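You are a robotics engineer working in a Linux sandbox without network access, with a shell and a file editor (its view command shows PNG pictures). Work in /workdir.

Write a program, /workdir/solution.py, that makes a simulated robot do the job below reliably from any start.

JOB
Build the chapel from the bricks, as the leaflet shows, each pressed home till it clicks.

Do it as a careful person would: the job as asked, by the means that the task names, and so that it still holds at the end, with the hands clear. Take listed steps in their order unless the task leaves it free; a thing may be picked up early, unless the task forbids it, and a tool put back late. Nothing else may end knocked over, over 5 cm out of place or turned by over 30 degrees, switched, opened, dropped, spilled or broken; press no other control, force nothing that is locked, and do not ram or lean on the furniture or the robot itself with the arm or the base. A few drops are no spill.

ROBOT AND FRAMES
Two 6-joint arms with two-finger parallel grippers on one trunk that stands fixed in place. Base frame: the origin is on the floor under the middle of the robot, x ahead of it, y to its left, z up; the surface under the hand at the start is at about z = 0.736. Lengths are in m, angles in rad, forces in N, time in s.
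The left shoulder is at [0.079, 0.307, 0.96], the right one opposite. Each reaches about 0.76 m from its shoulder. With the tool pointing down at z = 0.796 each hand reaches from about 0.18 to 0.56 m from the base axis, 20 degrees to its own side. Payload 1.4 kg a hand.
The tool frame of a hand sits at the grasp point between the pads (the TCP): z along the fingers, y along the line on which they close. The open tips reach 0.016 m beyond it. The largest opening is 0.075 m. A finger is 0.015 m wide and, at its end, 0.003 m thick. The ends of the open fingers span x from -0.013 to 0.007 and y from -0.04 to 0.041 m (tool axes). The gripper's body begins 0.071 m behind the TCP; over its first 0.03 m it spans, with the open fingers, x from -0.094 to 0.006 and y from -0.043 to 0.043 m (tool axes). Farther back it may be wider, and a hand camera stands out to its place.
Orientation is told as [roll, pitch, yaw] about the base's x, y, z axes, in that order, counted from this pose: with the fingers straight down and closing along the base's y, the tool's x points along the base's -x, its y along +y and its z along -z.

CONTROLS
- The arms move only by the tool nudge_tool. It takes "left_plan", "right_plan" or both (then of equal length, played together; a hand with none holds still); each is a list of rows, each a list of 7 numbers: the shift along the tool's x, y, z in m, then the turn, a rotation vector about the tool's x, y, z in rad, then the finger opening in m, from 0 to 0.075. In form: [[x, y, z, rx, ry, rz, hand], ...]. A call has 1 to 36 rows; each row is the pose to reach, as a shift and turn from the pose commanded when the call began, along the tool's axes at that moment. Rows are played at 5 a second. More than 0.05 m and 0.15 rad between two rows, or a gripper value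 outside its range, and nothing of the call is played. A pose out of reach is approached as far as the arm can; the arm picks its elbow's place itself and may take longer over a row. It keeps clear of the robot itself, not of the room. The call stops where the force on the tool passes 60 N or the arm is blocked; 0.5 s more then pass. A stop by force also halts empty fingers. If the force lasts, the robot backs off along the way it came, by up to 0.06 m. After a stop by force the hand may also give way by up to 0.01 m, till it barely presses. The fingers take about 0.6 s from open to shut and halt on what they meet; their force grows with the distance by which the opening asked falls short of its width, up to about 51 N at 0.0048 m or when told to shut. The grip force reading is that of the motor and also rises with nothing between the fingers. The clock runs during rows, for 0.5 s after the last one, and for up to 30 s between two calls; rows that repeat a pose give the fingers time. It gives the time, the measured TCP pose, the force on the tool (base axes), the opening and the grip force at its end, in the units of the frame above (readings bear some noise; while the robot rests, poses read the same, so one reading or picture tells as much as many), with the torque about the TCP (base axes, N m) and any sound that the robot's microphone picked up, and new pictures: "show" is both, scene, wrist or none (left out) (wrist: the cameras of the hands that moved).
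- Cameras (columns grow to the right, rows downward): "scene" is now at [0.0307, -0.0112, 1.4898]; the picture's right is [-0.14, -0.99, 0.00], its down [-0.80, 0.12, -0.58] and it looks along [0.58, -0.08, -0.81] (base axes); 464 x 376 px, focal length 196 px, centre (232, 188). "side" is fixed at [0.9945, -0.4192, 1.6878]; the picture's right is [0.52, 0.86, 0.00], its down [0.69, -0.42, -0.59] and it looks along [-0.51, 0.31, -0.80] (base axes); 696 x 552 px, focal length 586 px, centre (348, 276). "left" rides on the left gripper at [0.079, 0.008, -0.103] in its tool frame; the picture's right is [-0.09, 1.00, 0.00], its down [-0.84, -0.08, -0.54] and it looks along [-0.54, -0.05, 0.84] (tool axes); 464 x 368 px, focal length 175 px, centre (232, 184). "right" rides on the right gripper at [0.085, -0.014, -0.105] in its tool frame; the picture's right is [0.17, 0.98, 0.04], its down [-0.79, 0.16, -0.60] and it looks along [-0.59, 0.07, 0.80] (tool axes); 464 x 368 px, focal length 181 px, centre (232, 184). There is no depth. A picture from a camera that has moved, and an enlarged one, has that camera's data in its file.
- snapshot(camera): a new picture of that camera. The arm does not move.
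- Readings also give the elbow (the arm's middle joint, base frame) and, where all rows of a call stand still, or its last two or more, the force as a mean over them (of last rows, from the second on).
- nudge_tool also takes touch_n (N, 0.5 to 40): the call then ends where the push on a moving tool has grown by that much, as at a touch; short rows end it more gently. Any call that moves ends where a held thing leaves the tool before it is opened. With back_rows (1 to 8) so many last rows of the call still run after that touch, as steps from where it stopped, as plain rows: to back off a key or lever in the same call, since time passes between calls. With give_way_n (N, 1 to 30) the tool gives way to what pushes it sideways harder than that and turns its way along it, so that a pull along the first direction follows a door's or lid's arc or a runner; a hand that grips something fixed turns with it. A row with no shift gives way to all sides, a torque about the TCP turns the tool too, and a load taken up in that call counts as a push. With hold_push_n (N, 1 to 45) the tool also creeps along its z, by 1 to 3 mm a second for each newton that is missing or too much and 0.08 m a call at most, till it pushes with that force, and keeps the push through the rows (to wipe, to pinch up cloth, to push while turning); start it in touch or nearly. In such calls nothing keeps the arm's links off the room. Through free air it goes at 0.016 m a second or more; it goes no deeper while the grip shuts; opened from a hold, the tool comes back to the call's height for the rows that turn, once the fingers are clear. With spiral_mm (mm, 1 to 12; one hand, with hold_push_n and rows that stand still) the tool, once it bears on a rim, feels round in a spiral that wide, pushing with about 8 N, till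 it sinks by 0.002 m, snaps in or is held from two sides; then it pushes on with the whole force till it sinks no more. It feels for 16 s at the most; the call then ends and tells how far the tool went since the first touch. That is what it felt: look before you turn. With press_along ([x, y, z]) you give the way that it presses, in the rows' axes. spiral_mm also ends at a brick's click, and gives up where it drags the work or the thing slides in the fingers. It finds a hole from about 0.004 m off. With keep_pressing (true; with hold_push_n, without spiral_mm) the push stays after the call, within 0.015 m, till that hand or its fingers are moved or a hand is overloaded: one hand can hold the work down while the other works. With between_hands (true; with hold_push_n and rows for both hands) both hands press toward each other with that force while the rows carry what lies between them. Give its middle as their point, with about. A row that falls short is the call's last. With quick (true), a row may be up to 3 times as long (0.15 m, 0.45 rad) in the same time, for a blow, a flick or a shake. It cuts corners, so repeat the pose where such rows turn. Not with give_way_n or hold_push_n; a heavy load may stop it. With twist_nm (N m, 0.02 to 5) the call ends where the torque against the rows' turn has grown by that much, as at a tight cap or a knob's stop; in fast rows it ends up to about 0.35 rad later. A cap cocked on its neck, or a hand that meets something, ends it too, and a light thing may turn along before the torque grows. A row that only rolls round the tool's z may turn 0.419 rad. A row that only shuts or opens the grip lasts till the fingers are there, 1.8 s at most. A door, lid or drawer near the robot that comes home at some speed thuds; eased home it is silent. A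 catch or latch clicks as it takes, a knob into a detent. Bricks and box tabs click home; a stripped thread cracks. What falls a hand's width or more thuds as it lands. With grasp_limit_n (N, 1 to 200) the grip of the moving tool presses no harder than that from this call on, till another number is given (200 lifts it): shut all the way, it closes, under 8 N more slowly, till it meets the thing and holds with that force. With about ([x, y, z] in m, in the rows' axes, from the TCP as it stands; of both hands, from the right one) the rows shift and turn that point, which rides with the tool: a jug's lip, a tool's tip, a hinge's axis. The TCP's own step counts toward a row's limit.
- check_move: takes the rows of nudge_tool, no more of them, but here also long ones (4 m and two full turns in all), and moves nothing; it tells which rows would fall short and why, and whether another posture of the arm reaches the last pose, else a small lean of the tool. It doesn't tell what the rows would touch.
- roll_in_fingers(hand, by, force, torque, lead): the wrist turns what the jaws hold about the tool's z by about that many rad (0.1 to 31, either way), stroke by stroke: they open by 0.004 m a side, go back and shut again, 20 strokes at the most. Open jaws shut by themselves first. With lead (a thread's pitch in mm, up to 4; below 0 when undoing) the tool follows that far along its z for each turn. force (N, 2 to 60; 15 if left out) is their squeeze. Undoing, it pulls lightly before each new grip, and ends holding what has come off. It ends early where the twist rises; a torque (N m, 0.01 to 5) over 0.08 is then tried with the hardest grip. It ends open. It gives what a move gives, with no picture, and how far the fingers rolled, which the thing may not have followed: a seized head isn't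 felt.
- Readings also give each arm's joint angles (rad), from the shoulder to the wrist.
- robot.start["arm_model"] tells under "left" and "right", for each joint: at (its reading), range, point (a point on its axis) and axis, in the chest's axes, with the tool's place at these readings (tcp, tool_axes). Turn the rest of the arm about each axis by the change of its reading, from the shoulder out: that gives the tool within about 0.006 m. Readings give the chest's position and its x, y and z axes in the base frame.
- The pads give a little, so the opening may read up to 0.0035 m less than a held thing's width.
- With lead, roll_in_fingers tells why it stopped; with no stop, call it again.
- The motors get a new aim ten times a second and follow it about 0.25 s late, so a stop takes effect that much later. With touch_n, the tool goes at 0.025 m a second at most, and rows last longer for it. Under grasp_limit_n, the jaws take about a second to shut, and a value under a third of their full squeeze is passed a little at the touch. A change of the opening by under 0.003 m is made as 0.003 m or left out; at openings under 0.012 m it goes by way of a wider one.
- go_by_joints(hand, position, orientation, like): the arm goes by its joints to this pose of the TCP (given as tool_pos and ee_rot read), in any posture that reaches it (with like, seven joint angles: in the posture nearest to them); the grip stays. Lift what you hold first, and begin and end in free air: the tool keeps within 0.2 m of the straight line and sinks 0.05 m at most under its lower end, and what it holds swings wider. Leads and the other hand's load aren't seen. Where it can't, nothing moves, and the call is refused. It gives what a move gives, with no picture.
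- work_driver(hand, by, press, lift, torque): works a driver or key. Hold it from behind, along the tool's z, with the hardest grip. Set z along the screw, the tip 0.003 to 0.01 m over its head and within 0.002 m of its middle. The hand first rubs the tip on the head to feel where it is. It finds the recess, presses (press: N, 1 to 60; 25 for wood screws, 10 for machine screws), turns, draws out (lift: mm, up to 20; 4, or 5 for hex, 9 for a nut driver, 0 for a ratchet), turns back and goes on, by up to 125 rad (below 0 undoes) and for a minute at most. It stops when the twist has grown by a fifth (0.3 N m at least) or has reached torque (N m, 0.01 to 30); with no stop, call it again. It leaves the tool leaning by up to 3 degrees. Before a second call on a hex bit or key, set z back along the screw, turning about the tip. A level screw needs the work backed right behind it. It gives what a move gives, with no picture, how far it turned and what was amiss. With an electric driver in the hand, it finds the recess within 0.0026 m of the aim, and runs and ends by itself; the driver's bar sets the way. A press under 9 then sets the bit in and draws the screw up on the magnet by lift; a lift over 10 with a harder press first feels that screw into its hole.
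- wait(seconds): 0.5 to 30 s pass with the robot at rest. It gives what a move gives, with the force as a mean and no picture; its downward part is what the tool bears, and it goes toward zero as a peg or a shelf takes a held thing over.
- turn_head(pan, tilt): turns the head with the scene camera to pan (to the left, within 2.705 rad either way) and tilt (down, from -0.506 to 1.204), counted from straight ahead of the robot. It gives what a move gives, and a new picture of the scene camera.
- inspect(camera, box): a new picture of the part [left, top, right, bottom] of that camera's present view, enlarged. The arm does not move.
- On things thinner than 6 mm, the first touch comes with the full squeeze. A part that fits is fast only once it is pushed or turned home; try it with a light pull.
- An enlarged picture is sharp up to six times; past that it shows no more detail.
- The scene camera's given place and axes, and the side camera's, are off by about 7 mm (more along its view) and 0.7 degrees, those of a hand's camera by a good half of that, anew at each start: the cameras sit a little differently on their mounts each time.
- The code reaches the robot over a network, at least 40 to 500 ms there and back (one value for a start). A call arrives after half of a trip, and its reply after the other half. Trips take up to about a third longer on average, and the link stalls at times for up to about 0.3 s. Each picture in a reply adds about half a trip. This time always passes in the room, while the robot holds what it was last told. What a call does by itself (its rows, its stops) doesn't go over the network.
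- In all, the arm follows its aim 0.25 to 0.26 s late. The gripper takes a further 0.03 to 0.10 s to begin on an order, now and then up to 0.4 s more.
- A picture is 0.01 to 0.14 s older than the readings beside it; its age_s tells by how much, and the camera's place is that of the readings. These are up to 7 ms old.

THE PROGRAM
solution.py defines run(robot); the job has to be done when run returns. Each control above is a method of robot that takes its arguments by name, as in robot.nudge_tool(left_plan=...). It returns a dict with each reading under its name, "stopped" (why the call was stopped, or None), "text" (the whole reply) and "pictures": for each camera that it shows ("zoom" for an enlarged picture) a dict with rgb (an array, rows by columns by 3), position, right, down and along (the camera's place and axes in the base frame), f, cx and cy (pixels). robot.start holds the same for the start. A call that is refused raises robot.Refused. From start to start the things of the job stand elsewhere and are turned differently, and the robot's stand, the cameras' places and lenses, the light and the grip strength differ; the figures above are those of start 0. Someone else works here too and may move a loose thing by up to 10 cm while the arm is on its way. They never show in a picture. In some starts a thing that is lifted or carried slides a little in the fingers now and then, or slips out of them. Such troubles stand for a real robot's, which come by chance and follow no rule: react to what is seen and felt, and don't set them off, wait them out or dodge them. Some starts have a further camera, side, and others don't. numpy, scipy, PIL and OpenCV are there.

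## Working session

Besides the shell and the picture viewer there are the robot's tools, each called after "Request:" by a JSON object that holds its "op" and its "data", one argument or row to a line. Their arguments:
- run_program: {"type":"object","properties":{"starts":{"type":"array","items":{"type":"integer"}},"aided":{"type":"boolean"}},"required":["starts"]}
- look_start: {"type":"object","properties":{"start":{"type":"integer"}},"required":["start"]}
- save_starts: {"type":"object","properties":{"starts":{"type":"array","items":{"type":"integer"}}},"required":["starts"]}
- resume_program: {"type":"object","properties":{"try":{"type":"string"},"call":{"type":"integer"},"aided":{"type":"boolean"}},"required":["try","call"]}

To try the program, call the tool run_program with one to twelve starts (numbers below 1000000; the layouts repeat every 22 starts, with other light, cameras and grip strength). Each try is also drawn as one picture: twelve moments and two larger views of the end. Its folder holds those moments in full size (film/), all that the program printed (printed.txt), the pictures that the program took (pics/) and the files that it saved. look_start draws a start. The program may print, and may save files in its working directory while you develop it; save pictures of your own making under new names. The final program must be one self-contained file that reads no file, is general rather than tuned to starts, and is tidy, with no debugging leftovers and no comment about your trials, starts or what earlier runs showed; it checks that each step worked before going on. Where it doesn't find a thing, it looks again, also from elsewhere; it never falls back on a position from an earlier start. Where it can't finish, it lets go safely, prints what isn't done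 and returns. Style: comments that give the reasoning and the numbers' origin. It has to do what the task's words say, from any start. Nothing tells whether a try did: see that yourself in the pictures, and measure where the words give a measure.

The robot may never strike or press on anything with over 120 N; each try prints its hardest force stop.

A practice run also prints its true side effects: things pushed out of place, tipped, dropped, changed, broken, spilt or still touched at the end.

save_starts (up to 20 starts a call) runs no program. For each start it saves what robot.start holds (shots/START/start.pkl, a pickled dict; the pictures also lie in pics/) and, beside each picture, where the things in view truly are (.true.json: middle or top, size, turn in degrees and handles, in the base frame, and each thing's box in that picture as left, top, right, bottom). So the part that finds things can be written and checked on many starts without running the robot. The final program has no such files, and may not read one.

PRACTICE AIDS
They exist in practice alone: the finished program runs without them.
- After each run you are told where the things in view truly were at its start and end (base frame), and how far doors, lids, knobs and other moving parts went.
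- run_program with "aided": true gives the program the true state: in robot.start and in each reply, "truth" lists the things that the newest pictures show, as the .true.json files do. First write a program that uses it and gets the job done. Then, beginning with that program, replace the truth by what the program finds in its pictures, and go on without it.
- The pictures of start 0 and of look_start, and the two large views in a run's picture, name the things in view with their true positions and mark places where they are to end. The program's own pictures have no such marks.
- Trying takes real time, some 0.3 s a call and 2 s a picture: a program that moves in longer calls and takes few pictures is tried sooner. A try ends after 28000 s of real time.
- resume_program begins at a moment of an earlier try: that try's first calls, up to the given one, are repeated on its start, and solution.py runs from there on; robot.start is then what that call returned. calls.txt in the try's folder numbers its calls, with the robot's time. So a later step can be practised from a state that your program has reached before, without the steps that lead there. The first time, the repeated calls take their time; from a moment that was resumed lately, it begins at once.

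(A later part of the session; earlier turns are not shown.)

```bash
cd /workdir; cat src/d_arm.py
```

```text
# ---------------------------------------------------------------- the arms

# The links as robot.start["arm_model"] gives them. Both arms are counted here with the right one's signs.
SIDES = {'left': 1, 'right': -1}
SHOULDER, SHOULDER_OUT = np.array([0.06, 0.3, 0.96]), 0.02
UPPER_ARM, FOREARM, WRIST_LINK = 0.264, np.array([-0.06, 0, 0.245]), 0.074
WRIST_TO_TCP = np.array([0.044, 0, 0.1663])
JOINT_LOW = np.array([-2.58, -1.54, 0.3, -1.536, 0.035, -2.06])   # the elbow is straight at 0.24
JOINT_HIGH = np.array([2.58, 2.06, 3.05, 1.536, 3.107, 2.06])
FINGERS_DOWN = np.diag([-1.0, 1.0, -1.0])
# Leaning the hand by this much puts the grasp point under the wrist, so a press does not bend the wrist.
UPRIGHT = np.arctan2(WRIST_TO_TCP[0], WRIST_TO_TCP[2])
WIDEST = 0.075


def chain(side, joints):
    """The tool's pose at these joint angles, and each joint's axis as a point and a direction."""
    turn, shoulder, elbow, pitch, sway, roll = joints
    links = (((SHOULDER[0], side * SHOULDER[1], SHOULDER[2]), (0, 0, 1), turn),
             ((SHOULDER_OUT, 0, 0), (0, 1, 0), shoulder),
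             ((0, 0, UPPER_ARM), (0, 1, 0), elbow),
             (FOREARM, (0, 1, 0), pitch - np.pi),
             ((0, 0, -WRIST_LINK), (-1, 0, 0), sway - np.pi / 2),
             ((0, 0, 0), (0, 0, -1), roll))
    frame, axes = np.eye(4), []
    for place, axis, angle in links:
        frame = frame @ pose(place, np.multiply(axis, angle))
        axes.append((frame[:3, 3], frame[:3, :3] @ axis))
    return frame @ pose(turn=FINGERS_DOWN) @ pose(WRIST_TO_TCP), axes


def solve(side, tool):
    """The joint angles for a tool pose, and how much farther the arm could stretch (below 0: too far)."""
    wrist = apply(tool, -WRIST_TO_TCP) - SHOULDER * (1, side, 1)
    turn = np.arctan2(wrist[1], wrist[0])
    hand = flat(0, 0, 0, -turn)[:3, :3] @ tool[:3, :3] @ FINGERS_DOWN
    pitch = np.arctan2(hand[0, 2], hand[2, 2])
    out = np.hypot(wrist[0], wrist[1]) - SHOULDER_OUT + WRIST_LINK * np.sin(pitch)
    up = wrist[2] + WRIST_LINK * np.cos(pitch)
    fore = norm(FOREARM)
    bend = np.arccos(np.clip((out ** 2 + up ** 2 - UPPER_ARM ** 2 - fore ** 2) / (2 * UPPER_ARM * fore), -1, 1))
    shoulder = np.arctan2(out, up) - np.arctan2(fore * np.sin(bend), UPPER_ARM + fore * np.cos(bend))
    elbow = bend - np.arctan2(FOREARM[0], FOREARM[2])
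    joints = (turn, shoulder, elbow, pitch - shoulder - elbow + np.pi,
              np.pi / 2 + np.arcsin(np.clip(hand[1, 2], -1, 1)), -np.arctan2(hand[1, 0], hand[1, 1]))
    return np.array(joints), UPPER_ARM + fore - np.hypot(out, up)


def jacobian(axes, point):
    """How a point that rides with the tool shifts and turns, per joint."""
    return np.array([np.concatenate([np.cross(axis, point - at), axis]) for at, axis in axes]).T


# A finger's outline as the hand's camera shows it, in tool axes with y counted from the pad: from the
# root of the slanted far edge round the tip to the root of the straight near edge.
FINGER_OUTLINE = np.array([(-35.8, 0, -30), (-16.6, 0, 1.6), (-1.6, 0, 17.6), (5.5, 1.7, 16), (6, 2.8, 14.5),
                           (5.9, 7.6, -12.2), (6, 12.8, -25)]) / 1000
FINGER_BODY = np.array([(0, 0, 16), (6, 0, 16), (6, 3, 16), (0, 3, 16), (-16.6, 0, 1.6), (-54, 0, -60),
                        (6, 0, -60), (6, 27, -60), (-54, 27, -60)]) / 1000
FINGERS = {side: Solid(FINGER_BODY * (1, side, 1)) for side in (-1, 1)}
TIP = np.array([0.003, 0, 0.016])   # midway between the fingers' very ends


def finger_edges(opening):
    """Edge samples of both fingers' outlines; the fingers are darker than anything behind them."""
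    rows = []
    for side in (-1, 1):
        corners = (FINGER_OUTLINE + (0, opening / 2, 0)) * (1, side, 1)
        for a, b in zip(corners, corners[1:]):
            count = max(3, int(norm(b - a) / 0.001))
            rows += [(*(a + (b - a) * (k + 0.5) / count), *(b - a) / norm(b - a), -side, 1) for k in range(count)]
    return np.array(rows)


class Arm:
    """One arm: where its tool truly is, what its camera sees, and moves that allow for the joints' friction."""

    # Friction keeps each joint this far (rad) behind its aim, by the way it runs; refined from the readings.
    USUAL_LAGS = {-1: np.array([8, 32, 19, 18, 17, 15]) / 1000, 1: np.array([8, 26, 18, 18, 17, 15]) / 1000}
    # A joint has to run at least this far for its lag to be the same every time.
    RUN_UP = np.array([0.012, 0.025, 0.025, 0.025, 0.025, 0.025])
    LIFTING = np.array([0, 1, 1, 1, 0, 0], bool)   # the joints that move the tool straight up and down
    STIFFNESS = np.array([80.0, 80.0, 80.0, 10.0, 10.0, 10.0])   # N m per rad

    def __init__(self, robot, name, room):
        self.robot, self.name, self.side, self.room = robot, name, SIDES[name], room
        self.forget()
        self.lags = {way: lags.copy() for way, lags in self.USUAL_LAGS.items()}
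        self.aim = None            # the joint angles last commanded; None after a call that ended early
        self.opening = WIDEST
        self.note(robot.start)
        self.lens = robot.start['pictures'][name]
        self.mount = self.told_mount = inverse(chain(self.side, self.joints)[0]) @ View(self.lens).frame
        self.knows_fingers = False

    def forget(self):
        self.error = np.zeros(9)   # the six joints' zero errors and the shoulder's shift
        self.sightings = []

    def listen(self, reply):
        """A brick clicks as it goes home and pops as it comes loose."""
        heard = reply.get('heard') or ''
        if heard: log('    heard', repr(heard))  #D
        self.room.clicks_due = max(self.room.clicks_due + heard.count('pop') - heard.count('click'), 0)
        return reply

    def note(self, reply):
        self.reply = self.listen(reply)
        turn = Rotation.from_euler('xyz', reply[self.name + '_ee_rot']).as_matrix() @ FINGERS_DOWN
        self.joints = solve(self.side, pose(reply[self.name + '_tool_pos'], turn))[0]
        self.width = reply[self.name + '_width']
        return reply

    def tool_at(self, joints):
        return shifted(chain(self.side, joints + self.error[:6])[0], self.error[6:])

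    @property
    def tool(self):
        return self.tool_at(self.joints)

    @property
    def camera(self):
        return self.tool @ self.mount

    def joints_for(self, tool):
        return solve(self.side, shifted(tool, -self.error[6:]))[0] - self.error[:6]

    def radius(self, points):
        """How far points are from the upright axis that the arm turns about."""
        return norm(points[..., :2] - SHOULDER[:2] * (1, self.side) - self.error[6:8])

    def outward(self, points):
        away = (points - SHOULDER * (1, self.side, 1) - self.error[6:]) * (1, 1, 0)
        return away / norm(away)[..., None]

    def reaches(self, tool, spare=0.004):
        """Whether the pose is in reach, with room in every joint for the lag and the run-up."""
        joints, slack = solve(self.side, shifted(tool, -self.error[6:]))
        joints = joints - self.error[:6]
        return slack > spare and (joints > JOINT_LOW + 0.08).all() and (joints < JOINT_HIGH - 0.08).all()

    def joints_near(self, tool, inward=0.0):
        """Joint angles for a pose, drawn toward the arm's axis by inward or as far as it takes to reach it."""
        for _ in range(20):
            joints, slack = solve(self.side, shifted(tool, -self.error[6:] - inward * self.outward(tool[:3, 3])))
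            if slack > 0.002:
                break
            inward += 0.0025 - slack
        return np.clip(joints - self.error[:6], JOINT_LOW + 0.05, JOINT_HIGH - 0.05)

    # ------------------------------------------------------------ seeing

    def look(self, point, reach):
        """An enlarged picture that shows at least reach on every side of a point in the room."""
        lens, point = self.lens, apply(inverse(self.camera), point)
        size = np.array(lens['rgb'].shape[1::-1], float)
        depth = max(point[2], 0.03)
        half = size / 2 * np.clip(reach / depth * lens['f'] / (size[1] / 2), 1 / 5.5, 1)
        middle = np.clip(lens['f'] * point[:2] / depth + (lens['cx'], lens['cy']), half, size - half)
        box = np.concatenate([middle - half, middle + half]).tolist()
        for _ in range(3):   # after a fast move the arm creeps on for a while, and a picture is older than its pose
            view = View(self.listen(self.robot.inspect(camera=self.name, box=box))['pictures']['zoom'])
            crept = norm(view.frame[:3, 3] - (chain(self.side, self.joints)[0] @ self.told_mount)[:3, 3])
            if crept > .0008: log('    crept', crept * 1000)  #D
            self.joints = solve(self.side, view.frame @ inverse(self.told_mount))[0]
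            if crept < 0.002:
                break
        return view

    def blinds(self, opening=None):
        """The fingers as things that hide others, in the camera's frame."""
        half = (self.width if opening is None else opening) / 2
        return [(FINGERS[side], inverse(self.mount) @ pose((0, side * half, 0)), 0.001) for side in (-1, 1)]

    def find_own_fingers(self):
        """Fits the open fingers' outline, which tells how the camera truly sits on its bracket."""
        view, rows = self.look(self.tool[:3, 3], 0.046), finger_edges(self.width)
        told, tries = inverse(self.told_mount), []
        for lift in (-0.006, 0, 0.006):
            frame = shifted(told, lift * told[:3, 3] / norm(told[:3, 3]))
            scores = view.slide(rows, frame, 30, 2)
            shift = np.array(np.unravel_index(scores.argmax(), scores.shape))[::-1] - 30
            frame = shifted(frame, np.append(shift * 2 * frame[2, 3] / view.f, 0))
            frame = view.refine(rows, frame, [0.004] * 3 + [0.007] * 3, prior=told)
            tries.append((view.quality(rows, frame), frame))
        quality, frame = max(tries, key=lambda attempt: attempt[0])
        if quality > 0.75:
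            self.mount = inverse(frame)
        return quality > 0.75

    def learn(self, seen, known, doubt):
        """Refits the arm's errors to one more sighting: a pose in the camera's frame that is known in the room.

        doubt holds the uncertainty of the known pose: three shifts and three turns, in the room's axes.
        """
        self.sightings.append((self.joints, self.mount @ seen, known, np.array(doubt)))
        usual = np.array([0.02, 0.025, 0.025, 0.04, 0.04, 0.05, 0.02, 0.02, 0.015])
        for _ in range(3):
            matrix, vector = np.diag(usual ** -2), -self.error / usual ** 2
            for joints, relative, truth, spread in self.sightings[-60:]:
                tool, axes = chain(self.side, joints + self.error[:6])
                placed = tool @ relative
                miss = np.concatenate([truth[:3, 3] - placed[:3, 3] - self.error[6:], turn_of(truth @ inverse(placed))])
                rates = np.hstack([jacobian(axes, placed[:3, 3]), np.eye(6, 3)])
                weight = spread ** -2 / (1 + (miss / spread / 4) ** 2)
                matrix, vector = matrix + rates.T @ (rates * weight[:, None]), vector + rates.T @ (weight * miss)
            self.error = self.error + np.linalg.solve(matrix, vector)

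    # ------------------------------------------------------------ moving

    def jump(self, joints):
        """Commands an absolute pose, after which the aim is known again."""
        tool = chain(self.side, joints)[0]
        angles = Rotation.from_matrix(tool[:3, :3] @ FINGERS_DOWN).as_euler('xyz')
        self.note(self.robot.go_by_joints(hand=self.name, position=tool[:3, 3].tolist(), orientation=angles.tolist()))
        self.aim = None if self.reply['stopped'] else np.array(joints, float)

    def play(self, path, opening=None, **options):
        """Commands a path of joint angles, one row each or more where a step is too long for a row."""
        if self.aim is None:
            self.jump(self.joints)
        if opening is not None:
            self.opening = float(np.clip(opening, 0, WIDEST))
        steps = [(self.aim, chain(self.side, self.aim)[0])]
        for joints in np.clip(path, JOINT_LOW, JOINT_HIGH):
            start, count = steps[-1][0], 1
            while True:
                between = [start + (joints - start) * (k + 1) / count for k in range(count)]
                frames = [steps[-1][1]] + [chain(self.side, angles)[0] for angles in between]
                moves = [inverse(a) @ b for a, b in zip(frames, frames[1:])]
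                excess = max(max(norm(move[:3, 3]) / 0.047, norm(turn_of(move)) / 0.13) for move in moves)
                if excess <= 1:
                    break
                count = max(count + 1, int(count * excess))
            steps += zip(between, frames[1:])
        while len(steps) > 1:
            rows, back = [], inverse(steps[0][1])
            for _, frame in steps[1:37]:
                turn = turn_of(back @ frame)
                if norm(turn) > 1.6:   # beyond this, rotation vectors differ by more than the turns between them
                    break
                rows.append([*(back @ frame)[:3, 3].tolist(), *turn.tolist(), self.opening])
            steps = steps[len(rows):]
            self.note(self.robot.nudge_tool(**{self.name + '_plan': rows}, **options))
            self.aim = steps[0][0]
            if self.reply['stopped'] or 'out of reach' in self.reply['text']:
                self.aim = None
                break
        return self.reply

    def lag(self, way):
        return way * np.where(way > 0, self.lags[1], self.lags[-1])

    def descent(self, landing, back, ways=1, moving=True):
        """Aims that lift the tool and bring it down to the joint angles landing from the offset back.

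        Each joint ends by running steadily one way, so it trails its aim by the same angle each time, which
        is added to the aims. That repeats to within a millimetre, where small corrections in place would
        stick and jump. The sideways joints take their run-up first, in the directions ways; those that
        are not in moving keep their aims in the middle of their play, so friction holds them.
        Also returns each joint's run.
        """
        drop = (landing - self.joints_near(shifted(self.tool_at(landing), back))) * self.LIFTING
        across = ways * self.RUN_UP * (moving & ~self.LIFTING)
        drop_lag, across_lag = self.lag(np.sign(drop)), self.lag(np.sign(across))
        raised = landing - drop + self.lag(-np.sign(drop))
        aims = [np.where(self.LIFTING, raised, self.joints)] * 2
        if across.any():
            aims += [raised - across + self.lag(-np.sign(across))] * 2
            aims += [raised - across * share + across_lag for share in (0.6, 0.3)]
        aims += [landing - drop * share + drop_lag - across * rest + across_lag
                 for share, rest in ((1, 0.1), (0.75, 0), (0.5, 0), (0.25, 0))]
        return aims, drop + across

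    def ease_onto(self, tool):
        """Comes down to a pose in free air, and learns the lags from where the joints stop."""
        landing = self.joints_near(tool)
        aims, run = self.descent(landing, UP * 0.016)
        way = np.sign(run)
        self.play(aims + [landing - run * self.LIFTING * share + self.lag(way) for share in (0.1, 0, 0)])
        if self.aim is not None:
            trailing = (self.aim - self.joints) * way
            trace(kind='lag', arm=self.name, joints=self.joints, trailing=trailing, run=run, lag=self.lag(way) * way, tool=self.tool)  #D
            for sign, lags in self.lags.items():
                # A joint that is far off its usual lag has been held up by something else than friction.
                telling = (run * sign > 0.01) & (np.abs(trailing / self.USUAL_LAGS[sign] - 1) < 0.6)
                lags += 0.3 * (trailing - lags) * telling

    def sink(self, by):
        """Goes on down after ease_onto. No joint turns round, so the lags stay as they are."""
        drop = (self.joints_near(shifted(self.tool, -UP * by)) - self.joints) * self.LIFTING
        self.play([self.aim + drop * share for share in (0.3, 0.6, 0.85, 1, 1)])

    def follow(self, path, opening=None, pace=1.0):
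        """Runs straight, in joint angles, to each point of path, with every running joint's aim leading by its lag.

        The row that takes up the slack before each leg also keeps the trailing arm from cutting the corner.
        pace is the most that a joint turns in a row.
        """
        aims, start = [], self.joints
        for end in path:
            lead = self.lag(np.sign(end - start) * (np.abs(end - start) > 0.003))
            if lead.any():
                aims += list(np.linspace(start, end, 2 + int(np.abs(end - start).max() / pace)) + lead)
                start = end
        return self.play(aims + aims[-1:] * 2 or [start], opening)

    def glide(self, tool, opening=None):
        """Goes gently and straight to a pose nearby."""
        return self.follow([self.joints_near(tool)], opening, 0.05)

    def pushing(self, force, point, joints):
        """How far the joints' aims have to lead for the hand to push with force at a point in the room."""
        axes = chain(self.side, joints + self.error[:6])[1]
        return jacobian(axes, point - self.error[6:])[:3].T @ force / self.STIFFNESS

    def grip(self, opening, rows=1, **options):
        if self.aim is None:
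            self.jump(self.joints)
        return self.play([self.aim] * rows, opening, **options)

    def wait(self, seconds=0.5):
        return self.note(self.robot.wait(seconds=seconds))
```

```bash
cd /workdir; cat src/e_room.py
```

```text
# ---------------------------------------------------------------- keeping clear of things

# Plans are made in the head camera's picture of the room, raised or lowered till the table is this high.
# How each arm truly stands to that picture, its height included, it learns from its own camera.
TABLE = 0.74


class Boxes:
    """Obstacles, each given as the pose of its middle and its half sizes."""

    def __init__(self, boxes):
        backs = np.array([inverse(frame)[:3] for frame, _ in boxes])
        self.turns, self.shifts = backs[:, :, :3].transpose(0, 2, 1), backs[:, None, :, 3]
        self.halves = np.array([half for _, half in boxes])[:, None]

    def gap(self, balls):
        """The narrowest gap to any of the balls, which are rows of middle and radius."""
        beyond = np.abs(balls[:, :3] @ self.turns + self.shifts) - self.halves
        return (norm(np.maximum(beyond, 0)) + np.minimum(beyond.max(axis=2), 0) - balls[:, 3]).min()


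def box_of(shape, frame, wider=0):
    return frame @ pose(UP * shape.top / 2), (*shape.half + wider, shape.top / 2)


def carried(frame, balls):
    return np.column_stack([apply(frame, balls[:, :3]), balls[:, 3]])


def underside(shape):
    """Points all over a shape's underside, as balls of no size."""
    x, y = (np.linspace(-half, half, int(half / 0.008) + 2) for half in shape.half)
    return np.array([(u, v, 0, 0) for u in x for v in y])


# The beam that carries the arms, and the arms' feet, as far out as check_move keeps the hand from them.
ROBOT_BODY = Boxes([(pose((0, 0, 0.75)), (0.156, 0.46, 0.105))]
                   + [(pose((SHOULDER[0], side * SHOULDER[1], 0.9)), (0.05, 0.05, 0.1)) for side in (-1, 1)])
# Balls that cover a finger (y counted from its pad) and the gripper's body; in tool axes, in mm.
FINGER_BALLS = np.array([(2, 1.5, 13, 4), (1, 3, 1, 5), (-11, 2, 1, 5), (0, 4, -13, 6), (-18, 3, -13, 6),
                         (-3, 8, -30, 10), (-26, 6, -30, 10), (-8, 13, -52, 14), (-38, 11, -52, 14),
                         (-74, 10, -64, 16)]) / 1000
GRIPPER_BALLS = np.array([(-72, -22, -86, 24), (-72, 22, -86, 24), (-16, -22, -86, 24), (-16, 22, -86, 24),
                          (-44, 0, -115, 36), (-44, 0, -165, 42), (20, 0, -130, 12), (55, 0, -125, 12)]) / 1000


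def hand_balls(arm, opening):
    """The fingers, the gripper and its camera, whose housing lies 2 cm behind the lens; in tool axes."""
    finger = FINGER_BALLS + (0, opening / 2, 0, 0)
    return np.vstack([finger, finger * (1, -1, 1, 1), GRIPPER_BALLS, (*apply(arm.mount, (0, 0, -0.02)), 0.019)])


def clearance(arm, joints, hand, boxes):
    """How clear the arm is, at these joint angles, of the boxes and of the robot's own body."""
    tool, axes = chain(arm.side, joints + arm.error[:6])
    elbow, pitch, wrist = (axes[joint][0] for joint in (2, 3, 4))
    links = [wrist + 0.05 * axes[4][1], wrist - 0.05 * axes[4][1]] + [pitch + (elbow - pitch) * k / 4 for k in range(4)]
    balls = np.vstack([carried(tool, hand), np.column_stack([links, np.full(6, 0.04)])])
    # The robot guards its body by the readings, not by where the hand truly is.
    own = ROBOT_BODY.gap(carried(chain(arm.side, joints)[0], hand)) - 0.006
    return min(boxes.gap(balls + (*arm.error[6:], 0)), own)


def fits(arm, tool, opening, boxes, margin=0.006, spare=0.004):
    return arm.reaches(tool, spare) and clearance(arm, arm.joints_for(tool), hand_balls(arm, opening), boxes) > margin


def find_route(arm, goal, hand, boxes):
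    """Joint angles that lead up, across and down to goal; as low and short as is clear. Or None."""
    ends = (arm.tool, goal)
    lowest = [(carried(end, hand)[:, 2] - hand[:, 3]).min() - TABLE for end in ends]
    first, last = arm.joints, arm.joints_for(goal)
    # Under way the hand strays up to a centimetre from its path; at the ends it may be closer to things.
    at_ends = [min(clearance(arm, joints, hand, boxes) - 0.003, 0.012) for joints in (first, last)]
    for height, pull in sorted(product(np.arange(0.02, 0.27, 0.02), (0, 0.07, 0.14)), key=sum):
        corners = [arm.joints_near(shifted(end, UP * max(height - low, 0)), pull) for end, low in zip(ends, lowest)]
        legs = ((corners[0], corners[1], 0.016), (first, corners[0], at_ends[0]), (last, corners[1], at_ends[1]))
        if all(clearance(arm, a + (b - a) * share, hand, boxes) > margin for a, b, margin in legs
               for share in np.linspace(1, 0, 2 + int(np.abs(b - a).max() / 0.04))):
            return corners + [last]
    return None


# ---------------------------------------------------------------- how to hold things

# hand is the tool's pose in the piece's frame; width is what the fingers shut on, opening what they come with.
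Grasp = namedtuple('Grasp', 'hand width opening lean')
LOOK_HEIGHT = 0.04     # from this far above a grasp the open fingers clear the loose bricks
HOVER_HEIGHT = 0.034   # a brick held this far above its place clears the studs of its neighbour
PRESS_LIMIT = 52       # a push fit takes up to 38 N and the friction eats up to 15 N; calls stop at 60 N
# Leaning the hand outward lengthens the reach; standing it up keeps its camera off the robot's body.
CARRY_LEANS = (UPRIGHT, *np.radians([25, 0, 33, -12, 40, 45, 50]))
SWINGS = np.radians([0, 40, -40, 80, -80])


def hand_pose(tip, heading, lean=UPRIGHT, twist=0):
    """The tool's pose with the fingertips at tip, leaning toward heading, the way its camera looks."""
    return (flat(*tip, heading) @ pose(turn=(0, -lean, 0)) @ pose(turn=(0, 0, twist))
            @ pose(turn=FINGERS_DOWN) @ pose(-TIP))


def tip_overhang(lean):
    """How far the fingers' lowest corner lies below TIP, as found by touching the table."""
    return 0.004 * abs(np.sin(lean)) + 0.0007 * np.cos(lean)


def grasps_of(shape, lean=UPRIGHT, crosswise=False):
    """The ways to hold an upright piece by its long sides; with crosswise, by its ends too."""
    grasps = []
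    for quarter in range(4):
        length, width = shape.half[::-1] if quarter % 2 else shape.half
        if width <= length or crosswise:
            # On a brick the fingers stay above the studs beside its place; on a thin piece, just off the ground.
            thin = shape.height == THIN or shape.sloped and quarter % 2
            lowest = 0.0013 if thin else 0.0058 if shape.sloped or lean > UPRIGHT else 0.0075
            middle = (0.003 if shape.sloped and not thin else 0, 0, lowest + tip_overhang(lean))
            reach = -0.002 if lean < 0.7 else min(0.010 - length, 0.0)   # at full stretch, take the near end
            hand = flat(*middle, quarter * np.pi / 2) @ hand_pose((reach, 0, 0), 0, lean)
            grasps.append(Grasp(hand, 2 * width, min(2 * width + 0.02, WIDEST), lean))
    return grasps


def chapel_grasps(built, lean):
    """The ways to hold the base plate with so many pieces on it."""
    if built > 1:   # by the topmost piece, as near to the middle as that reaches
        shape, _, slot = CHAPEL[built - 1]
        inward = np.clip(inverse(slot)[0, 3], 0.01 - shape.half[0], shape.half[0] - 0.01)
        return [grasp._replace(hand=slot @ pose((inward, 0, 0)) @ grasp.hand)
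                for grasp in grasps_of(shape, lean) if abs(grasp.hand[1, 1]) > 0.5]
    if lean <= 0:   # the fingers' slanted edges would come down on the studs
        return []
    # The plate is too wide for the hand, so it is pinched by two studs that lie diagonally, clear of the tile.
    across = np.sqrt(2) * PITCH
    # Each fingertip comes down on the plate midway between four studs; leaning shifts its outline back.
    tip = (0.005 * lean - 0.0026, 0, tip_overhang(lean) - 0.001)
    return [Grasp(flat(0, built * PITCH, THIN, heading) @ hand_pose(tip, 0, lean),
                  across + 2 * STUD_RADIUS, 2 * across - 0.0035, lean) for heading in np.pi / 4 * np.arange(1, 8, 2)]


def facing(arm, grasp, spot, swing):
    """The pose of a piece at spot that has the hand which holds it heading outward, but for swing."""
    heading = np.arctan2(*arm.outward(spot)[1::-1]) + swing
    return flat(*spot, heading - np.arctan2(-grasp.hand[0, 1], grasp.hand[1, 1]))


def can_take(arm, frame, grasp, boxes):
    tool = frame @ grasp.hand
    return all(fits(arm, shifted(tool, UP * lift), grasp.opening, boxes) for lift in (0, LOOK_HEIGHT))


def can_build(arm, place, grasp):
    """Whether the arm can hover over a place and press on it, with aims that then lie far beneath the tool."""
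    tool = place @ grasp.hand
    if not (arm.reaches(tool, 0.01) and arm.reaches(shifted(tool, UP * HOVER_HEIGHT), 0.006)):
        return False
    joints, hand = arm.joints_for(tool), hand_balls(arm, grasp.width + 0.016)
    pressing = joints + arm.pushing(-UP * PRESS_LIMIT, place[:3, 3], joints)
    return all(ROBOT_BODY.gap(carried(chain(arm.side, angles)[0], hand)) > 0.015 for angles in (joints, pressing))


def same_places(step):
    """A step's place on the base plate, in each turn that looks the same."""
    return [step.slot @ flat(0, 0, 0, turn) for turn in np.arange(0, 2 * np.pi - 0.1, step.shape.period)]


# ---------------------------------------------------------------- the table and what to move where

class Piece:
    def __init__(self, shape, colour, frame):
        self.shape, self.colour, self.frame = shape, colour, frame
        self.name = f'{colour} {shape.name}'
        self.surveyed = True   # the pose is the head's, not a hand's


def named(sightings, stock):
    """Pieces from sightings; stock lists the (shape, colour) that should be there, and each is given out once."""
    misses = np.array([[colour_miss(seen.colour, colour) ** 2 - 30 * seen.quality if seen.shape is shape else 1e6
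                        for shape, colour in stock] for seen in sightings]).reshape(-1, len(stock))
    return [Piece(*stock[b], flat(*sightings[a].frame[:2, 3], TABLE, yaw_of(sightings[a].frame))) for a, b in zip(*linear_sum_assignment(misses)) if misses[a, b] < 60]


class Room:
    """What is known of the table, and the plans that follow from it."""

    def __init__(self):
        self.arms = []
        self.outline = None    # the table's corners
        self.leaflet = []      # as a box, if one is seen
        self.plate = Piece(BASE, 'green', None)
        self.loose = []
        self.built = 0         # how many of the chapel's pieces are home
        self.clicks_due = 0    # how many pieces on their studs have yet to click

    def boxes(self, without=(), site=None, ahead=0):
        """The obstacles; with site and ahead, as they will be so many steps on, with the chapel standing about there."""
        boxes = [box_of(piece.shape, piece.frame) for piece in self.loose if piece not in without]
        if self.plate not in without:
            site = self.plate.frame if site is None else site
            boxes += [box_of(shape, site @ slot, 0.004 * min(ahead, 4)) for shape, slot in chapel_parts(self.built + ahead)]
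        # The table itself is set 12 mm low, as the fingertips have to come right down to it.
        return Boxes(boxes + self.leaflet + [(pose((0.5, 0, TABLE - 0.112)), (1, 1, 0.1))])

    def queue(self):
        """For each step still to do, the loose piece that it will use, or None."""
        pieces = []
        for shape, colour, _ in CHAPEL[self.built:]:
            pieces.append(next((p for p in self.loose if (p.shape, p.colour) == (shape, colour) and p not in pieces), None))
        return pieces

    def direct(self, frame, step, site, boxes):
        """The ways, as (effort, arm, grasp, slot), to take a piece that lies at frame and press it home."""
        for arm, grasp in product(self.arms, grasps_of(step.shape)):
            if arm.radius(frame[:3, 3]) < 0.56 and can_take(arm, frame, grasp, boxes):
                for slot in same_places(step):
                    if can_build(arm, site @ slot, grasp):
                        rolls = [abs(arm.joints_for(at @ grasp.hand)[5]) for at in (frame, site @ slot)]
                        yield 0.3 * rolls[0] + rolls[1] + 5 * arm.radius(site[:3, 3]), arm, grasp, slot

    def at_its_turn(self, piece, site):
        """The step that a piece is for, and the obstacles as they will be then."""
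        queue = self.queue()
        turn = queue.index(piece)
        return CHAPEL[self.built + turn], self.boxes(queue[:turn + 1], site, turn)

    def is_handy(self, piece, site):
        step, boxes = self.at_its_turn(piece, site)
        return any(self.direct(piece.frame, step, site, boxes))

    def holds(self, piece, frame, boxes):
        """The ways, as (arm, grasp), to take a piece that lies at frame just to carry it; the most upright first."""
        arms = sorted(self.arms, key=lambda arm: arm.radius(frame[:3, 3]))
        for lean, arm in product(CARRY_LEANS, arms):
            grasps = chapel_grasps(self.built, lean) if piece is self.plate else grasps_of(piece.shape, lean, True)
            grasps.sort(key=lambda grasp: grasp.width)
            for grasp in grasps + [grasp._replace(opening=grasp.width + 0.01) for grasp in grasps]:
                if arm.radius(frame[:3, 3]) < 0.74 and can_take(arm, frame, grasp, boxes):
                    yield arm, grasp

    def free_spots(self, piece, site):
        """Places on the table with room about them, the best for setting this piece down first."""
        spots = np.array(list(product(np.arange(0.24, 0.58, 0.02), np.arange(-0.64, 0.65, 0.02), [TABLE])))
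        spots = spots[[cv2.pointPolygonTest(self.outline, (x, y), True) > 0.08 for x, y, _ in spots]]
        room = np.min([norm(spots - other.frame[:3, 3]) - other.shape.radius for other in self.loose if other is not piece]
                      + [off_plate(frame, spots) - 0.01 for frame in (site, self.plate.frame)], axis=0) - piece.shape.radius
        radius = np.min([arm.radius(spots) for arm in self.arms], axis=0)
        cost = (norm(spots - piece.frame[:3, 3]) + 5 * np.maximum(0.05 - room, 0)
                + 2 * np.maximum(0.17 - norm(spots - site[:3, 3]), 0) + 2 * np.maximum(np.abs(radius - 0.38) - 0.07, 0))
        return spots[[k for k in np.argsort(cost) if room[k] > 0.022 and 0.24 < radius[k] < 0.51]]

    def detour(self, piece, site):
        """(arm, grasp, pose) that carries a piece to where it is handy for building; None if there is none."""
        now = self.boxes([piece])
        step, then = self.at_its_turn(piece, site)
        holds = list(islice(self.holds(piece, piece.frame, now), 5))
        builders = [arm for arm in self.arms if any(can_build(arm, site @ slot, grasp) for slot in same_places(step)
                                                    for grasp in grasps_of(step.shape))]
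        spots = [spot for spot in self.free_spots(piece, site) if any(arm.radius(spot) < 0.51 for arm in builders)]
        for spot, (arm, grasp), swing in product(spots[:60], holds, SWINGS):
            frame = facing(arm, grasp, spot, swing)
            # The piece will not come down just there, so the spot has to serve a little off as well.
            if can_take(arm, frame, grasp, now) and all(any(self.direct(frame @ off, step, site, then)) for off in ASTRAY):
                return arm, grasp, frame
        return None

    def strokes(self, piece, arm):
        """Straight shifts over the table that bring a piece nearer or into the open; the best first."""
        others = Boxes([box_of(other.shape, other.frame) for other in self.loose + [self.plate] if other is not piece] + self.leaflet)
        points, inward, ranked = carried(piece.frame, underside(piece.shape)), -arm.outward(piece.frame[:3, 3]), []
        for length, bend in product((0.05, 0.08, 0.12), np.radians(np.arange(-120, 121, 20))):
            stroke = length * flat(0, 0, 0, bend)[:3, :3] @ inward
            gaps = [others.gap(points + (*stroke * share, 0)) for share in np.linspace(0, 1, 11)]
            end = piece.frame[:3, 3] + stroke
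            if min(gaps) >= min(gaps[0], 0.012) and gaps[-1] > 0.025 and cv2.pointPolygonTest(self.outline, tuple(end[:2]), True) > 0.06:
                # A narrow brick tips over unless it is drawn lengthwise.
                tipping = abs(stroke @ piece.frame[:3, 1]) * (piece.shape.half[1] < PITCH / 2)
                ranked.append((max(arm.radius(end), 0.6) - min(gaps[-1], 0.05) + 0.2 * length + 0.7 * tipping, stroke))
        return [stroke for _, stroke in sorted(ranked, key=lambda entry: entry[0])]

    def rake(self, piece):
        """(arm, hand, stroke) that draws a piece along with the shut fingertips on its top; None if there is none.

        Leaning by over 50 degrees, the hand would set its camera on the table. Rolled onto its side it
        can lean further, which adds 5 cm to its reach, but it cannot grasp then.
        """
        boxes, shape = self.boxes([piece]), piece.shape
        top = apply(piece.frame, shape.studs.mean(axis=0) if len(shape.studs) else UP * shape.top)
        options = [(arm, stroke) for arm in self.arms if arm.radius(top) < 0.79 for stroke in self.strokes(piece, arm)[:4]]
        # Pressed beyond its middle, the piece is less apt to tip toward the robot.
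        for beyond, (arm, stroke) in product((0.4 * shape.half.min(), 0, -0.005, -0.01), options):
            outward = arm.outward(top)
            for lean, twist, swing in product(np.radians([40, 50, 55, 60, 65]), np.radians([90, -90, 70, -70]), (0.25, -0.2, 0.7)):
                tool = hand_pose(top + beyond * outward, np.arctan2(outward[1], outward[0]) + swing * np.sign(twist), lean, twist)
                shifts = [0.025 * UP] + [stroke * share for share in np.linspace(0, 1, 6)]
                if all(fits(arm, shifted(tool, by), 0, boxes, 0.008, spare=0.002) for by in shifts):
                    return arm, inverse(piece.frame) @ tool, stroke
        return None

    def spot_for(self, arm):
        """Any free pose on the table to which the arm can bring the piece that it holds; None if there is none."""
        if arm.piece is self.plate and not self.in_the_way(self.plate.frame, 0.004):
            return self.plate.frame
        boxes = self.boxes([arm.piece])
        for spot, swing in product(self.free_spots(arm.piece, self.plate.frame), SWINGS):
            frame = facing(arm, arm.grasp, spot, swing)
            if can_take(arm, frame, arm.grasp, boxes):
                return frame
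        return None

    def in_the_way(self, site, margin=0.016):
        return [piece for piece in self.loose
                if off_plate(site, np.pad(footprint(piece.shape, piece.frame), ((0, 0), (0, 1)))).min() < margin]

    def suits(self, site, which=any):
        """Whether any, or all, of the arms can do each of the remaining steps with the base plate at site."""
        return all(which(any(can_build(arm, site @ slot, grasp) for slot in same_places(step) for grasp in grasps_of(step.shape))
                         for arm in self.arms) for step in CHAPEL[self.built:][::-1])

    def plate_carry(self, site):
        """(arm, grasp, pose) that carries the base plate to site, once that is cleared. Or None."""
        boxes = self.boxes([self.plate] + self.in_the_way(site))
        ways_round = (site,) if self.built else (site, site @ flat(0, 0, 0, np.pi))
        return next(((arm, grasp, frame) for arm, grasp in self.holds(self.plate, self.plate.frame, boxes)
                     for frame in ways_round if can_take(arm, frame, grasp, boxes)), None)

    def choose_site(self):
        """Where to build: if possible within reach of both arms, so that no piece has to be handed over."""
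        here, wanted = self.plate.frame, self.queue()
        # Both arms reach all of a chapel that faces the robot from some 0.31 to 0.39 m ahead.
        best, ranked = flat(0.345, 0, TABLE, -np.pi / 2), [(0, here)]
        for x, y, turn in product(np.arange(-0.015, 0.1, 0.015), np.arange(-0.3, 0.31, 0.02), np.radians(np.arange(-45, 46, 15))):
            site = shifted(best, (x, y, 0)) @ flat(0, 0, 0, turn + np.pi * (self.built > 0 and here[1, 0] > 0))
            blocking = self.in_the_way(site)
            inside = min(cv2.pointPolygonTest(self.outline, tuple(corner), True) for corner in footprint(BASE, site))
            if inside > 0.02 and all(piece in wanted for piece in blocking):   # spare bricks stay where they are
                ranked.append((1 + len(blocking) + 15 * np.hypot(x, y) + abs(turn), site))
        sites = [site for _, site in sorted(ranked, key=lambda entry: entry[0])]
        drifts = [flat(x, y, 0, 0) for x, y in product((-0.011, 0.011), repeat=2)]   # building drags the plate about
        for which, site in product((all, any), sites[:500]):
            if all(self.suits(drift @ site, which) for drift in drifts) and (site is here or self.plate_carry(site)):
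                return site
        return None


# How far from its aim a thing may come to lie when it is set down.
ASTRAY = (flat(0.005, 0.005, 0, 0.06), flat(-0.005, -0.005, 0, -0.06))


def off_plate(site, points):
    """How far points lie outside the base plate's outline, if it were at site."""
    return (np.abs(apply(inverse(site), points)[:, :2]) - BASE.half).max(axis=1)
```

```bash
cd /workdir; cat src/f_hand.py
```

```text
# ---------------------------------------------------------------- taking and setting down

class Mishap(Exception):
    """Something is not as planned. The builder then looks at the table again and plans anew."""


class Hand(Arm):
    """An arm with what it holds, and its moves about the room."""

    def __init__(self, robot, name, room):
        super().__init__(robot, name, room)
        self.piece = self.grasp = None
        self.held = None       # the held piece's pose in the camera's frame
        self.measured = None   # that pose, and how well it fitted, when it was last measured in full
        # Out to the side, where the arm hides nothing from the head and is out of the other one's way.
        self.home = hand_pose((0.13, self.side * 0.62, 0.99), self.side * 1.35, 0.3)

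    def parts_of(self, piece):
        return chapel_parts(self.room.built) if piece is self.room.plate else [(piece.shape, np.eye(4))]

    def check(self):
        """Raises if the last call ended early or the fingers have lost their piece."""
        if self.piece and self.width < self.grasp.width - 0.007:
            lost, self.piece = self.piece, None
            raise Mishap(f'the {lost.name} slipped out of the {self.name} hand')
        if self.aim is None:
            raise Mishap(f'the {self.name} arm stopped short: {self.reply["stopped"]}')

    def travel(self, goal, opening=None):
        hand = hand_balls(self, max(self.width, opening or 0))
        if self.piece:
            hand = np.vstack([hand, carried(self.mount @ self.held, underside(self.piece.shape))])
        route = find_route(self, goal, hand, self.room.boxes([self.piece]))
        if route is None:
            raise Mishap(f'the {self.name} arm finds no clear way')
        self.follow(route, opening)
        self.check()

    def park(self):
        if norm(self.tool[:3, 3] - self.home[:3, 3]) > 0.07:
            self.travel(self.home)

    def rise(self, by=LOOK_HEIGHT):
        self.glide(shifted(self.tool, UP * by))

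    def get_bearings(self):
        """Learns the arm's errors from two looks at the base plate, with the hand well above the table."""
        plate, parts = self.room.plate.frame, chapel_parts(self.room.built)
        outward = self.outward(plate[:3, 3])
        for swing in (0, -0.5 * self.side):
            heading = np.arctan2(outward[1], outward[0]) + swing
            tools = (hand_pose(plate[:3, 3] + UP * 0.13 - outward * back, heading, lean)
                     for back in (0.06, 0.03, 0, 0.1, 0.14, 0.18, 0.22, 0.26, 0.3, 0.34) for lean in (UPRIGHT, 0))
            tool = next((tool for tool in tools if self.radius(tool[:3, 3]) < 0.46 and fits(self, tool, WIDEST, self.room.boxes(), 0.02)), None)
            if tool is None:
                continue
            self.travel(tool, WIDEST)
            self.wait()
            if not self.knows_fingers:
                self.knows_fingers = self.find_own_fingers()
            view = self.look(plate[:3, 3], 0.09 + 0.12 * norm(plate[:3, 3] - self.camera[:3, 3]))
            seen, quality = locate_widely(view, parts, inverse(self.camera) @ plate, self.blinds())
            log('bearings', self.name, self.knows_fingers, quality, six(inverse(plate) @ self.camera @ seen)); shot(view, 'cal', (parts, seen, self.blinds()))  #D
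            if quality > 0.7:
                self.learn(seen, plate, (0.004, 0.004, 0.002, 0.006, 0.006, 0.01))
        if not (self.sightings and self.knows_fingers):
            raise Mishap(f'the {self.name} camera does not make out the base plate and the fingers')

    def sight(self, piece, radius, learn=False):
        """Finds a piece within radius of where it is thought to be."""
        view = self.look(apply(piece.frame, piece.shape.middle), piece.shape.radius + radius + 0.012)
        parts, guess, spread = self.parts_of(piece), inverse(self.camera) @ piece.frame, (0.008, 0.008, 0.004, 0.02, 0.02, 0.1)
        eye = inverse(guess)[:3, 3]
        if radius > 0.008:
            seen, quality = (locate_on_studs if piece is self.room.plate else locate)(
                view, parts, guess, radius, spread, blinds=self.blinds(), turns=(-0.1, 0, 0.1), lifts=(-0.006, 0, 0.006))
        elif eye[2] > 0.5 * norm(eye):
            seen, quality = locate(view, parts, guess, radius, spread, blinds=self.blinds(), keep=2)
        else:   # seen flatter than 30 degrees, a piece shows too little of its top to tell its distance
            seen, quality = track(view, parts, guess, radius, self.blinds())
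        log('  sight', piece.name, quality, six(inverse(piece.frame) @ self.camera @ seen)); shot(view, 'sight', (parts, seen, self.blinds()))  #D
        if quality < (0.68 if radius > 0.008 else 0.5) or tilt_of(self.camera @ seen) > 0.15:
            raise Mishap(f'the {piece.name} is not where it was seen')
        if learn and piece.surveyed:
            self.learn(seen, piece.frame, (0.004, 0.004, 0.002, 0.015, 0.015, 0.04))
        piece.frame, piece.surveyed = levelled(self.camera @ seen), False

    def look_at_held(self):
        return self.look(apply(self.camera @ self.held, self.piece.shape.middle), self.piece.shape.radius + 0.015)

    def measure_held(self, view):
        """Measures how the piece sits in the fingers. It can only slide in the pads' plane and turn in it."""
        pads, blinds = inverse(self.mount) @ pose(TIP / 2), self.blinds()
        own = inverse(pads) @ self.held
        parts = [(shape, own @ frame) for shape, frame in self.parts_of(self.piece)]

        def support(fit):
            return view.support(seen_edges(parts, fit[0], 0.0012, blinds), fit[0])

        best = locate(view, parts, pads, 0.003, (0.002, 0.002, 0.002, 0.003, 0.006, 0.003), blinds=blinds, keep=1)
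        if best[1] < 0.8:
            turns = (-0.06, 0, 0.06) if self.piece is self.room.plate else (0,)   # round studs can roll between the pads
            slid = max((locate(view, parts, pads @ pose(turn=(0, tip, 0)), 0.008, (0.005, 0.002, 0.005, 0.003, 0.1, 0.003),
                               turns, blinds=blinds) for tip in np.linspace(-0.36, 0.36, 7)), key=support)
            if slid[1] > best[1] + 0.05 and support(slid) > support(best):
                best = slid
        log('  held', best[1], six(inverse(pads) @ best[0])); shot(view, 'held', (parts, best[0], blinds))  #D
        if best[1] < 0.55:
            raise Mishap(f'the {self.piece.name} is not seen in the fingers')
        self.held = best[0] @ own
        self.measured = self.held, best[1]

    def has_slid(self, view, blinds=()):
        """Follows the piece's outline, which is steadier than measuring anew, and tells if that is not enough."""
        self.held, quality = track(view, self.parts_of(self.piece), self.held, 0.0016, self.blinds() + list(blinds))
        self.qh = quality  #D
        return norm((self.held - self.measured[0])[:3, 3]) > 0.0007 or quality < 0.75 * self.measured[1]

    def see_held(self):
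        view = self.look_at_held()
        if self.has_slid(view):
            log('  SLID', self.qh, self.measured[1], six(inverse(self.measured[0]) @ self.held))  #D
            self.held = self.measured[0]
            self.measure_held(view)

    def settle_on(self, piece, hand, lengthwise, sideways):
        """Comes to the pose hand, given in the piece's frame, to within these bounds.

        It tries 7 mm higher up, which is clear of any studs, and only then goes on down.
        """
        trim = UP * 0.007
        for attempt in range(10):
            self.ease_onto(shifted(piece.frame @ hand, trim))
            self.check()
            self.sight(piece, 0.006)
            miss = apply(self.tool, TIP) - apply(piece.frame @ hand, TIP)
            trim = trim - (miss - UP * 0.007) * max(0.6 / (attempt + 1), 0.3)
            across = miss @ self.tool[:3, 1]
            along = norm((miss - across * self.tool[:3, 1])[:2])
            log('  miss', along * 1000, across * 1000, miss[2] * 1000)  #D
            if along < lengthwise and abs(across) < sideways and miss[2] > 0:
                self.sink(miss[2])
                return self.check()
        raise Mishap(f'the {self.name} hand does not settle on the {piece.name}')

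    def take(self, piece, grasp):
        """Picks a piece up. False if a close look shows that it has to be held some other way."""
        log('take', self.name, piece.name, piece.frame[:2, 3] * 1000, 'lean', np.degrees(grasp.lean), 't', self.reply['t'])  #D
        self.travel(shifted(piece.frame @ grasp.hand, UP * LOOK_HEIGHT), grasp.opening)
        self.sight(piece, 0.02, learn=True)
        if not can_take(self, piece.frame, grasp, self.room.boxes([piece])):
            return False
        lengthwise = 0.0015 if piece.shape in (BASE, TILE) else 0.003 if grasp.lean == UPRIGHT else 0.005
        self.settle_on(piece, grasp.hand, lengthwise, 0.2 * (grasp.opening - grasp.width) + 0.0005)
        off = inverse(self.tool) @ piece.frame @ grasp.hand
        self.grip(0, 3)
        self.piece, self.grasp = piece, grasp
        # Shutting squares the piece up between the pads.
        self.held = inverse(self.mount) @ pose(off[:3, 3] * (1, 0, 1), turn_of(off) * (0, 1, 0)) @ inverse(grasp.hand)
        self.measured = self.held, 1
        log('  width', self.width * 1000, six(off))  #D
        self.check()
        self.rise()
        self.check()
        self.measure_held(self.look_at_held())
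        return True

    def rake(self, piece, hand, stroke):
        """Draws a piece over the table with the shut fingertips on its top; the pads grip better than the table."""
        log('rake', self.name, piece.name, piece.frame[:2, 3] * 1000, stroke * 1000, 't', self.reply['t'])  #D
        self.travel(shifted(piece.frame @ hand, UP * 0.025), 0)
        self.sight(piece, 0.02, learn=True)
        tool, path = self.tool_at(self.joints_near(piece.frame @ hand)), []
        for share in np.linspace(0, 1, 5):
            joints = self.joints_near(shifted(tool, stroke * share))
            # 2.5 N is more than the joints' friction can take away at full stretch.
            path.append(joints + self.pushing(-2.5 * UP, apply(tool, TIP) + stroke * share, joints))
        self.follow([self.joints_near(shifted(tool, UP * 0.012)), self.joints_for(tool)] + path[:1], pace=0.03)
        shot(self.look(apply(self.tool, TIP), .05), 'rake'); log('  touch', apply(inverse(piece.frame) @ self.tool, TIP) * 1000, apply(hand, TIP) * 1000)  #D
        self.follow(path, pace=0.05)
        shot(self.look(apply(self.tool, TIP), .05), 'rake')  #D
        piece.frame = shifted(piece.frame, (self.tool[:3, 3] - tool[:3, 3]) * (1, 1, 0))
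        self.rise(0.03)
        self.check()
        self.sight(piece, 0.02)

    def bear_down(self, point, forces):
        """Presses straight down at a point with these forces, one a row. The big joints' friction is added."""
        leads = [self.pushing(-force * UP, point, self.joints) for force in forces]
        self.play([self.joints + lead + self.lag(np.sign(lead)) * (0, 1, 1, 0, 0, 0) for lead in leads])

    def ease_off(self, point, force):
        self.bear_down(point, np.multiply((0.6, 0.3, 0.05, 0), force) if self.aim is not None else (0,))

    def press_on_top(self, piece, grasp):
        """Presses on a built piece with the shut fingertips, till no click is due. They pass on no twist."""
        shape = piece.shape
        point = shape.studs.mean(axis=0) if len(shape.studs) else UP * shape.top
        hand = shifted(grasp.hand, point - apply(grasp.hand, TIP))
        self.travel(shifted(piece.frame @ hand, UP * 0.025))
        self.grip(0, 3)
        self.sight(piece, 0.008)
        self.settle_on(piece, hand, 0.002, 0.0015)
        for force in (8, 20, 32, 43, PRESS_LIMIT):
            self.bear_down(apply(piece.frame, point), (force - 7, force - 3, force, force))
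            log('  top', force, self.reply[self.name + '_wrist_force'], self.room.clicks_due, apply(inverse(piece.frame) @ self.tool, TIP) * 1000); shot(self.look(apply(self.tool, TIP), .05), 'top')  #D
            if not self.room.clicks_due or self.aim is None:
                break
        self.ease_off(apply(piece.frame, point), force)
        self.rise()

    def bringing(self, frame):
        """The tool's pose that brings the held piece to frame."""
        return frame @ inverse(self.mount @ self.held)

    def release(self, opening):
        self.piece = None
        self.play([self.joints] * 3, opening)
        self.rise()
        self.check()

    def clutter(self, frame):
        """The length of sharp edges, but for those of known things, where the held piece is to come down."""
        shape, back = self.piece.shape, inverse(self.camera)
        view = self.look(frame[:3, 3], shape.radius + 0.02)
        scale = view.f / apply(back, frame[:3, 3])[2]
        spot = grown(silhouette(view, shape, back @ frame), round(0.004 * scale))
        known = [(shape, self.held)] + [part[:2] for part in self.blinds()]
        for piece in [self.room.plate] + self.room.loose:
            known += [(part, back @ piece.frame @ slot) for part, slot in self.parts_of(piece) if piece is not self.piece]
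        hidden = np.zeros(spot.shape, np.uint8)
        for solid, own in known:
            silhouette(view, solid, own, hidden)
        fine, coarse = (np.hypot(*view.slopes(blur)).max(axis=2) for blur in (0.8, 2.5))
        steep = (fine > 0.25) & (fine > 0.7 * coarse)   # a shadow's soft edge reads higher the more it is blurred
        shot(view, 'spot', ([(shape, np.eye(4))], back @ frame, [(s, o, 0) for s, o in known]))  #D
        return (steep & spot & ~grown(hidden, round(0.006 * scale))).sum() / 3 / scale   # such an edge is 3 pixels wide

    def set_down(self, frame):
        piece = self.piece
        log('set down', piece.name, frame[:2, 3] * 1000)  #D
        self.travel(self.bringing(shifted(frame, UP * LOOK_HEIGHT)))
        self.see_held()
        clutter = self.clutter(frame)
        log('  clutter', clutter * 1000)  #D
        if clutter > 0.03:
            raise Mishap(f'something lies where the {piece.name} was to be set down')
        # Aiming 4 mm low makes sure that the piece stands before it is let go; the soft arm then presses with some 2 N.
        self.glide(self.bringing(shifted(frame, -UP * 0.004)))
        self.check()
        piece.frame = levelled(self.camera @ self.held)
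        self.release(self.grasp.opening)
        self.sight(piece, 0.01)
```

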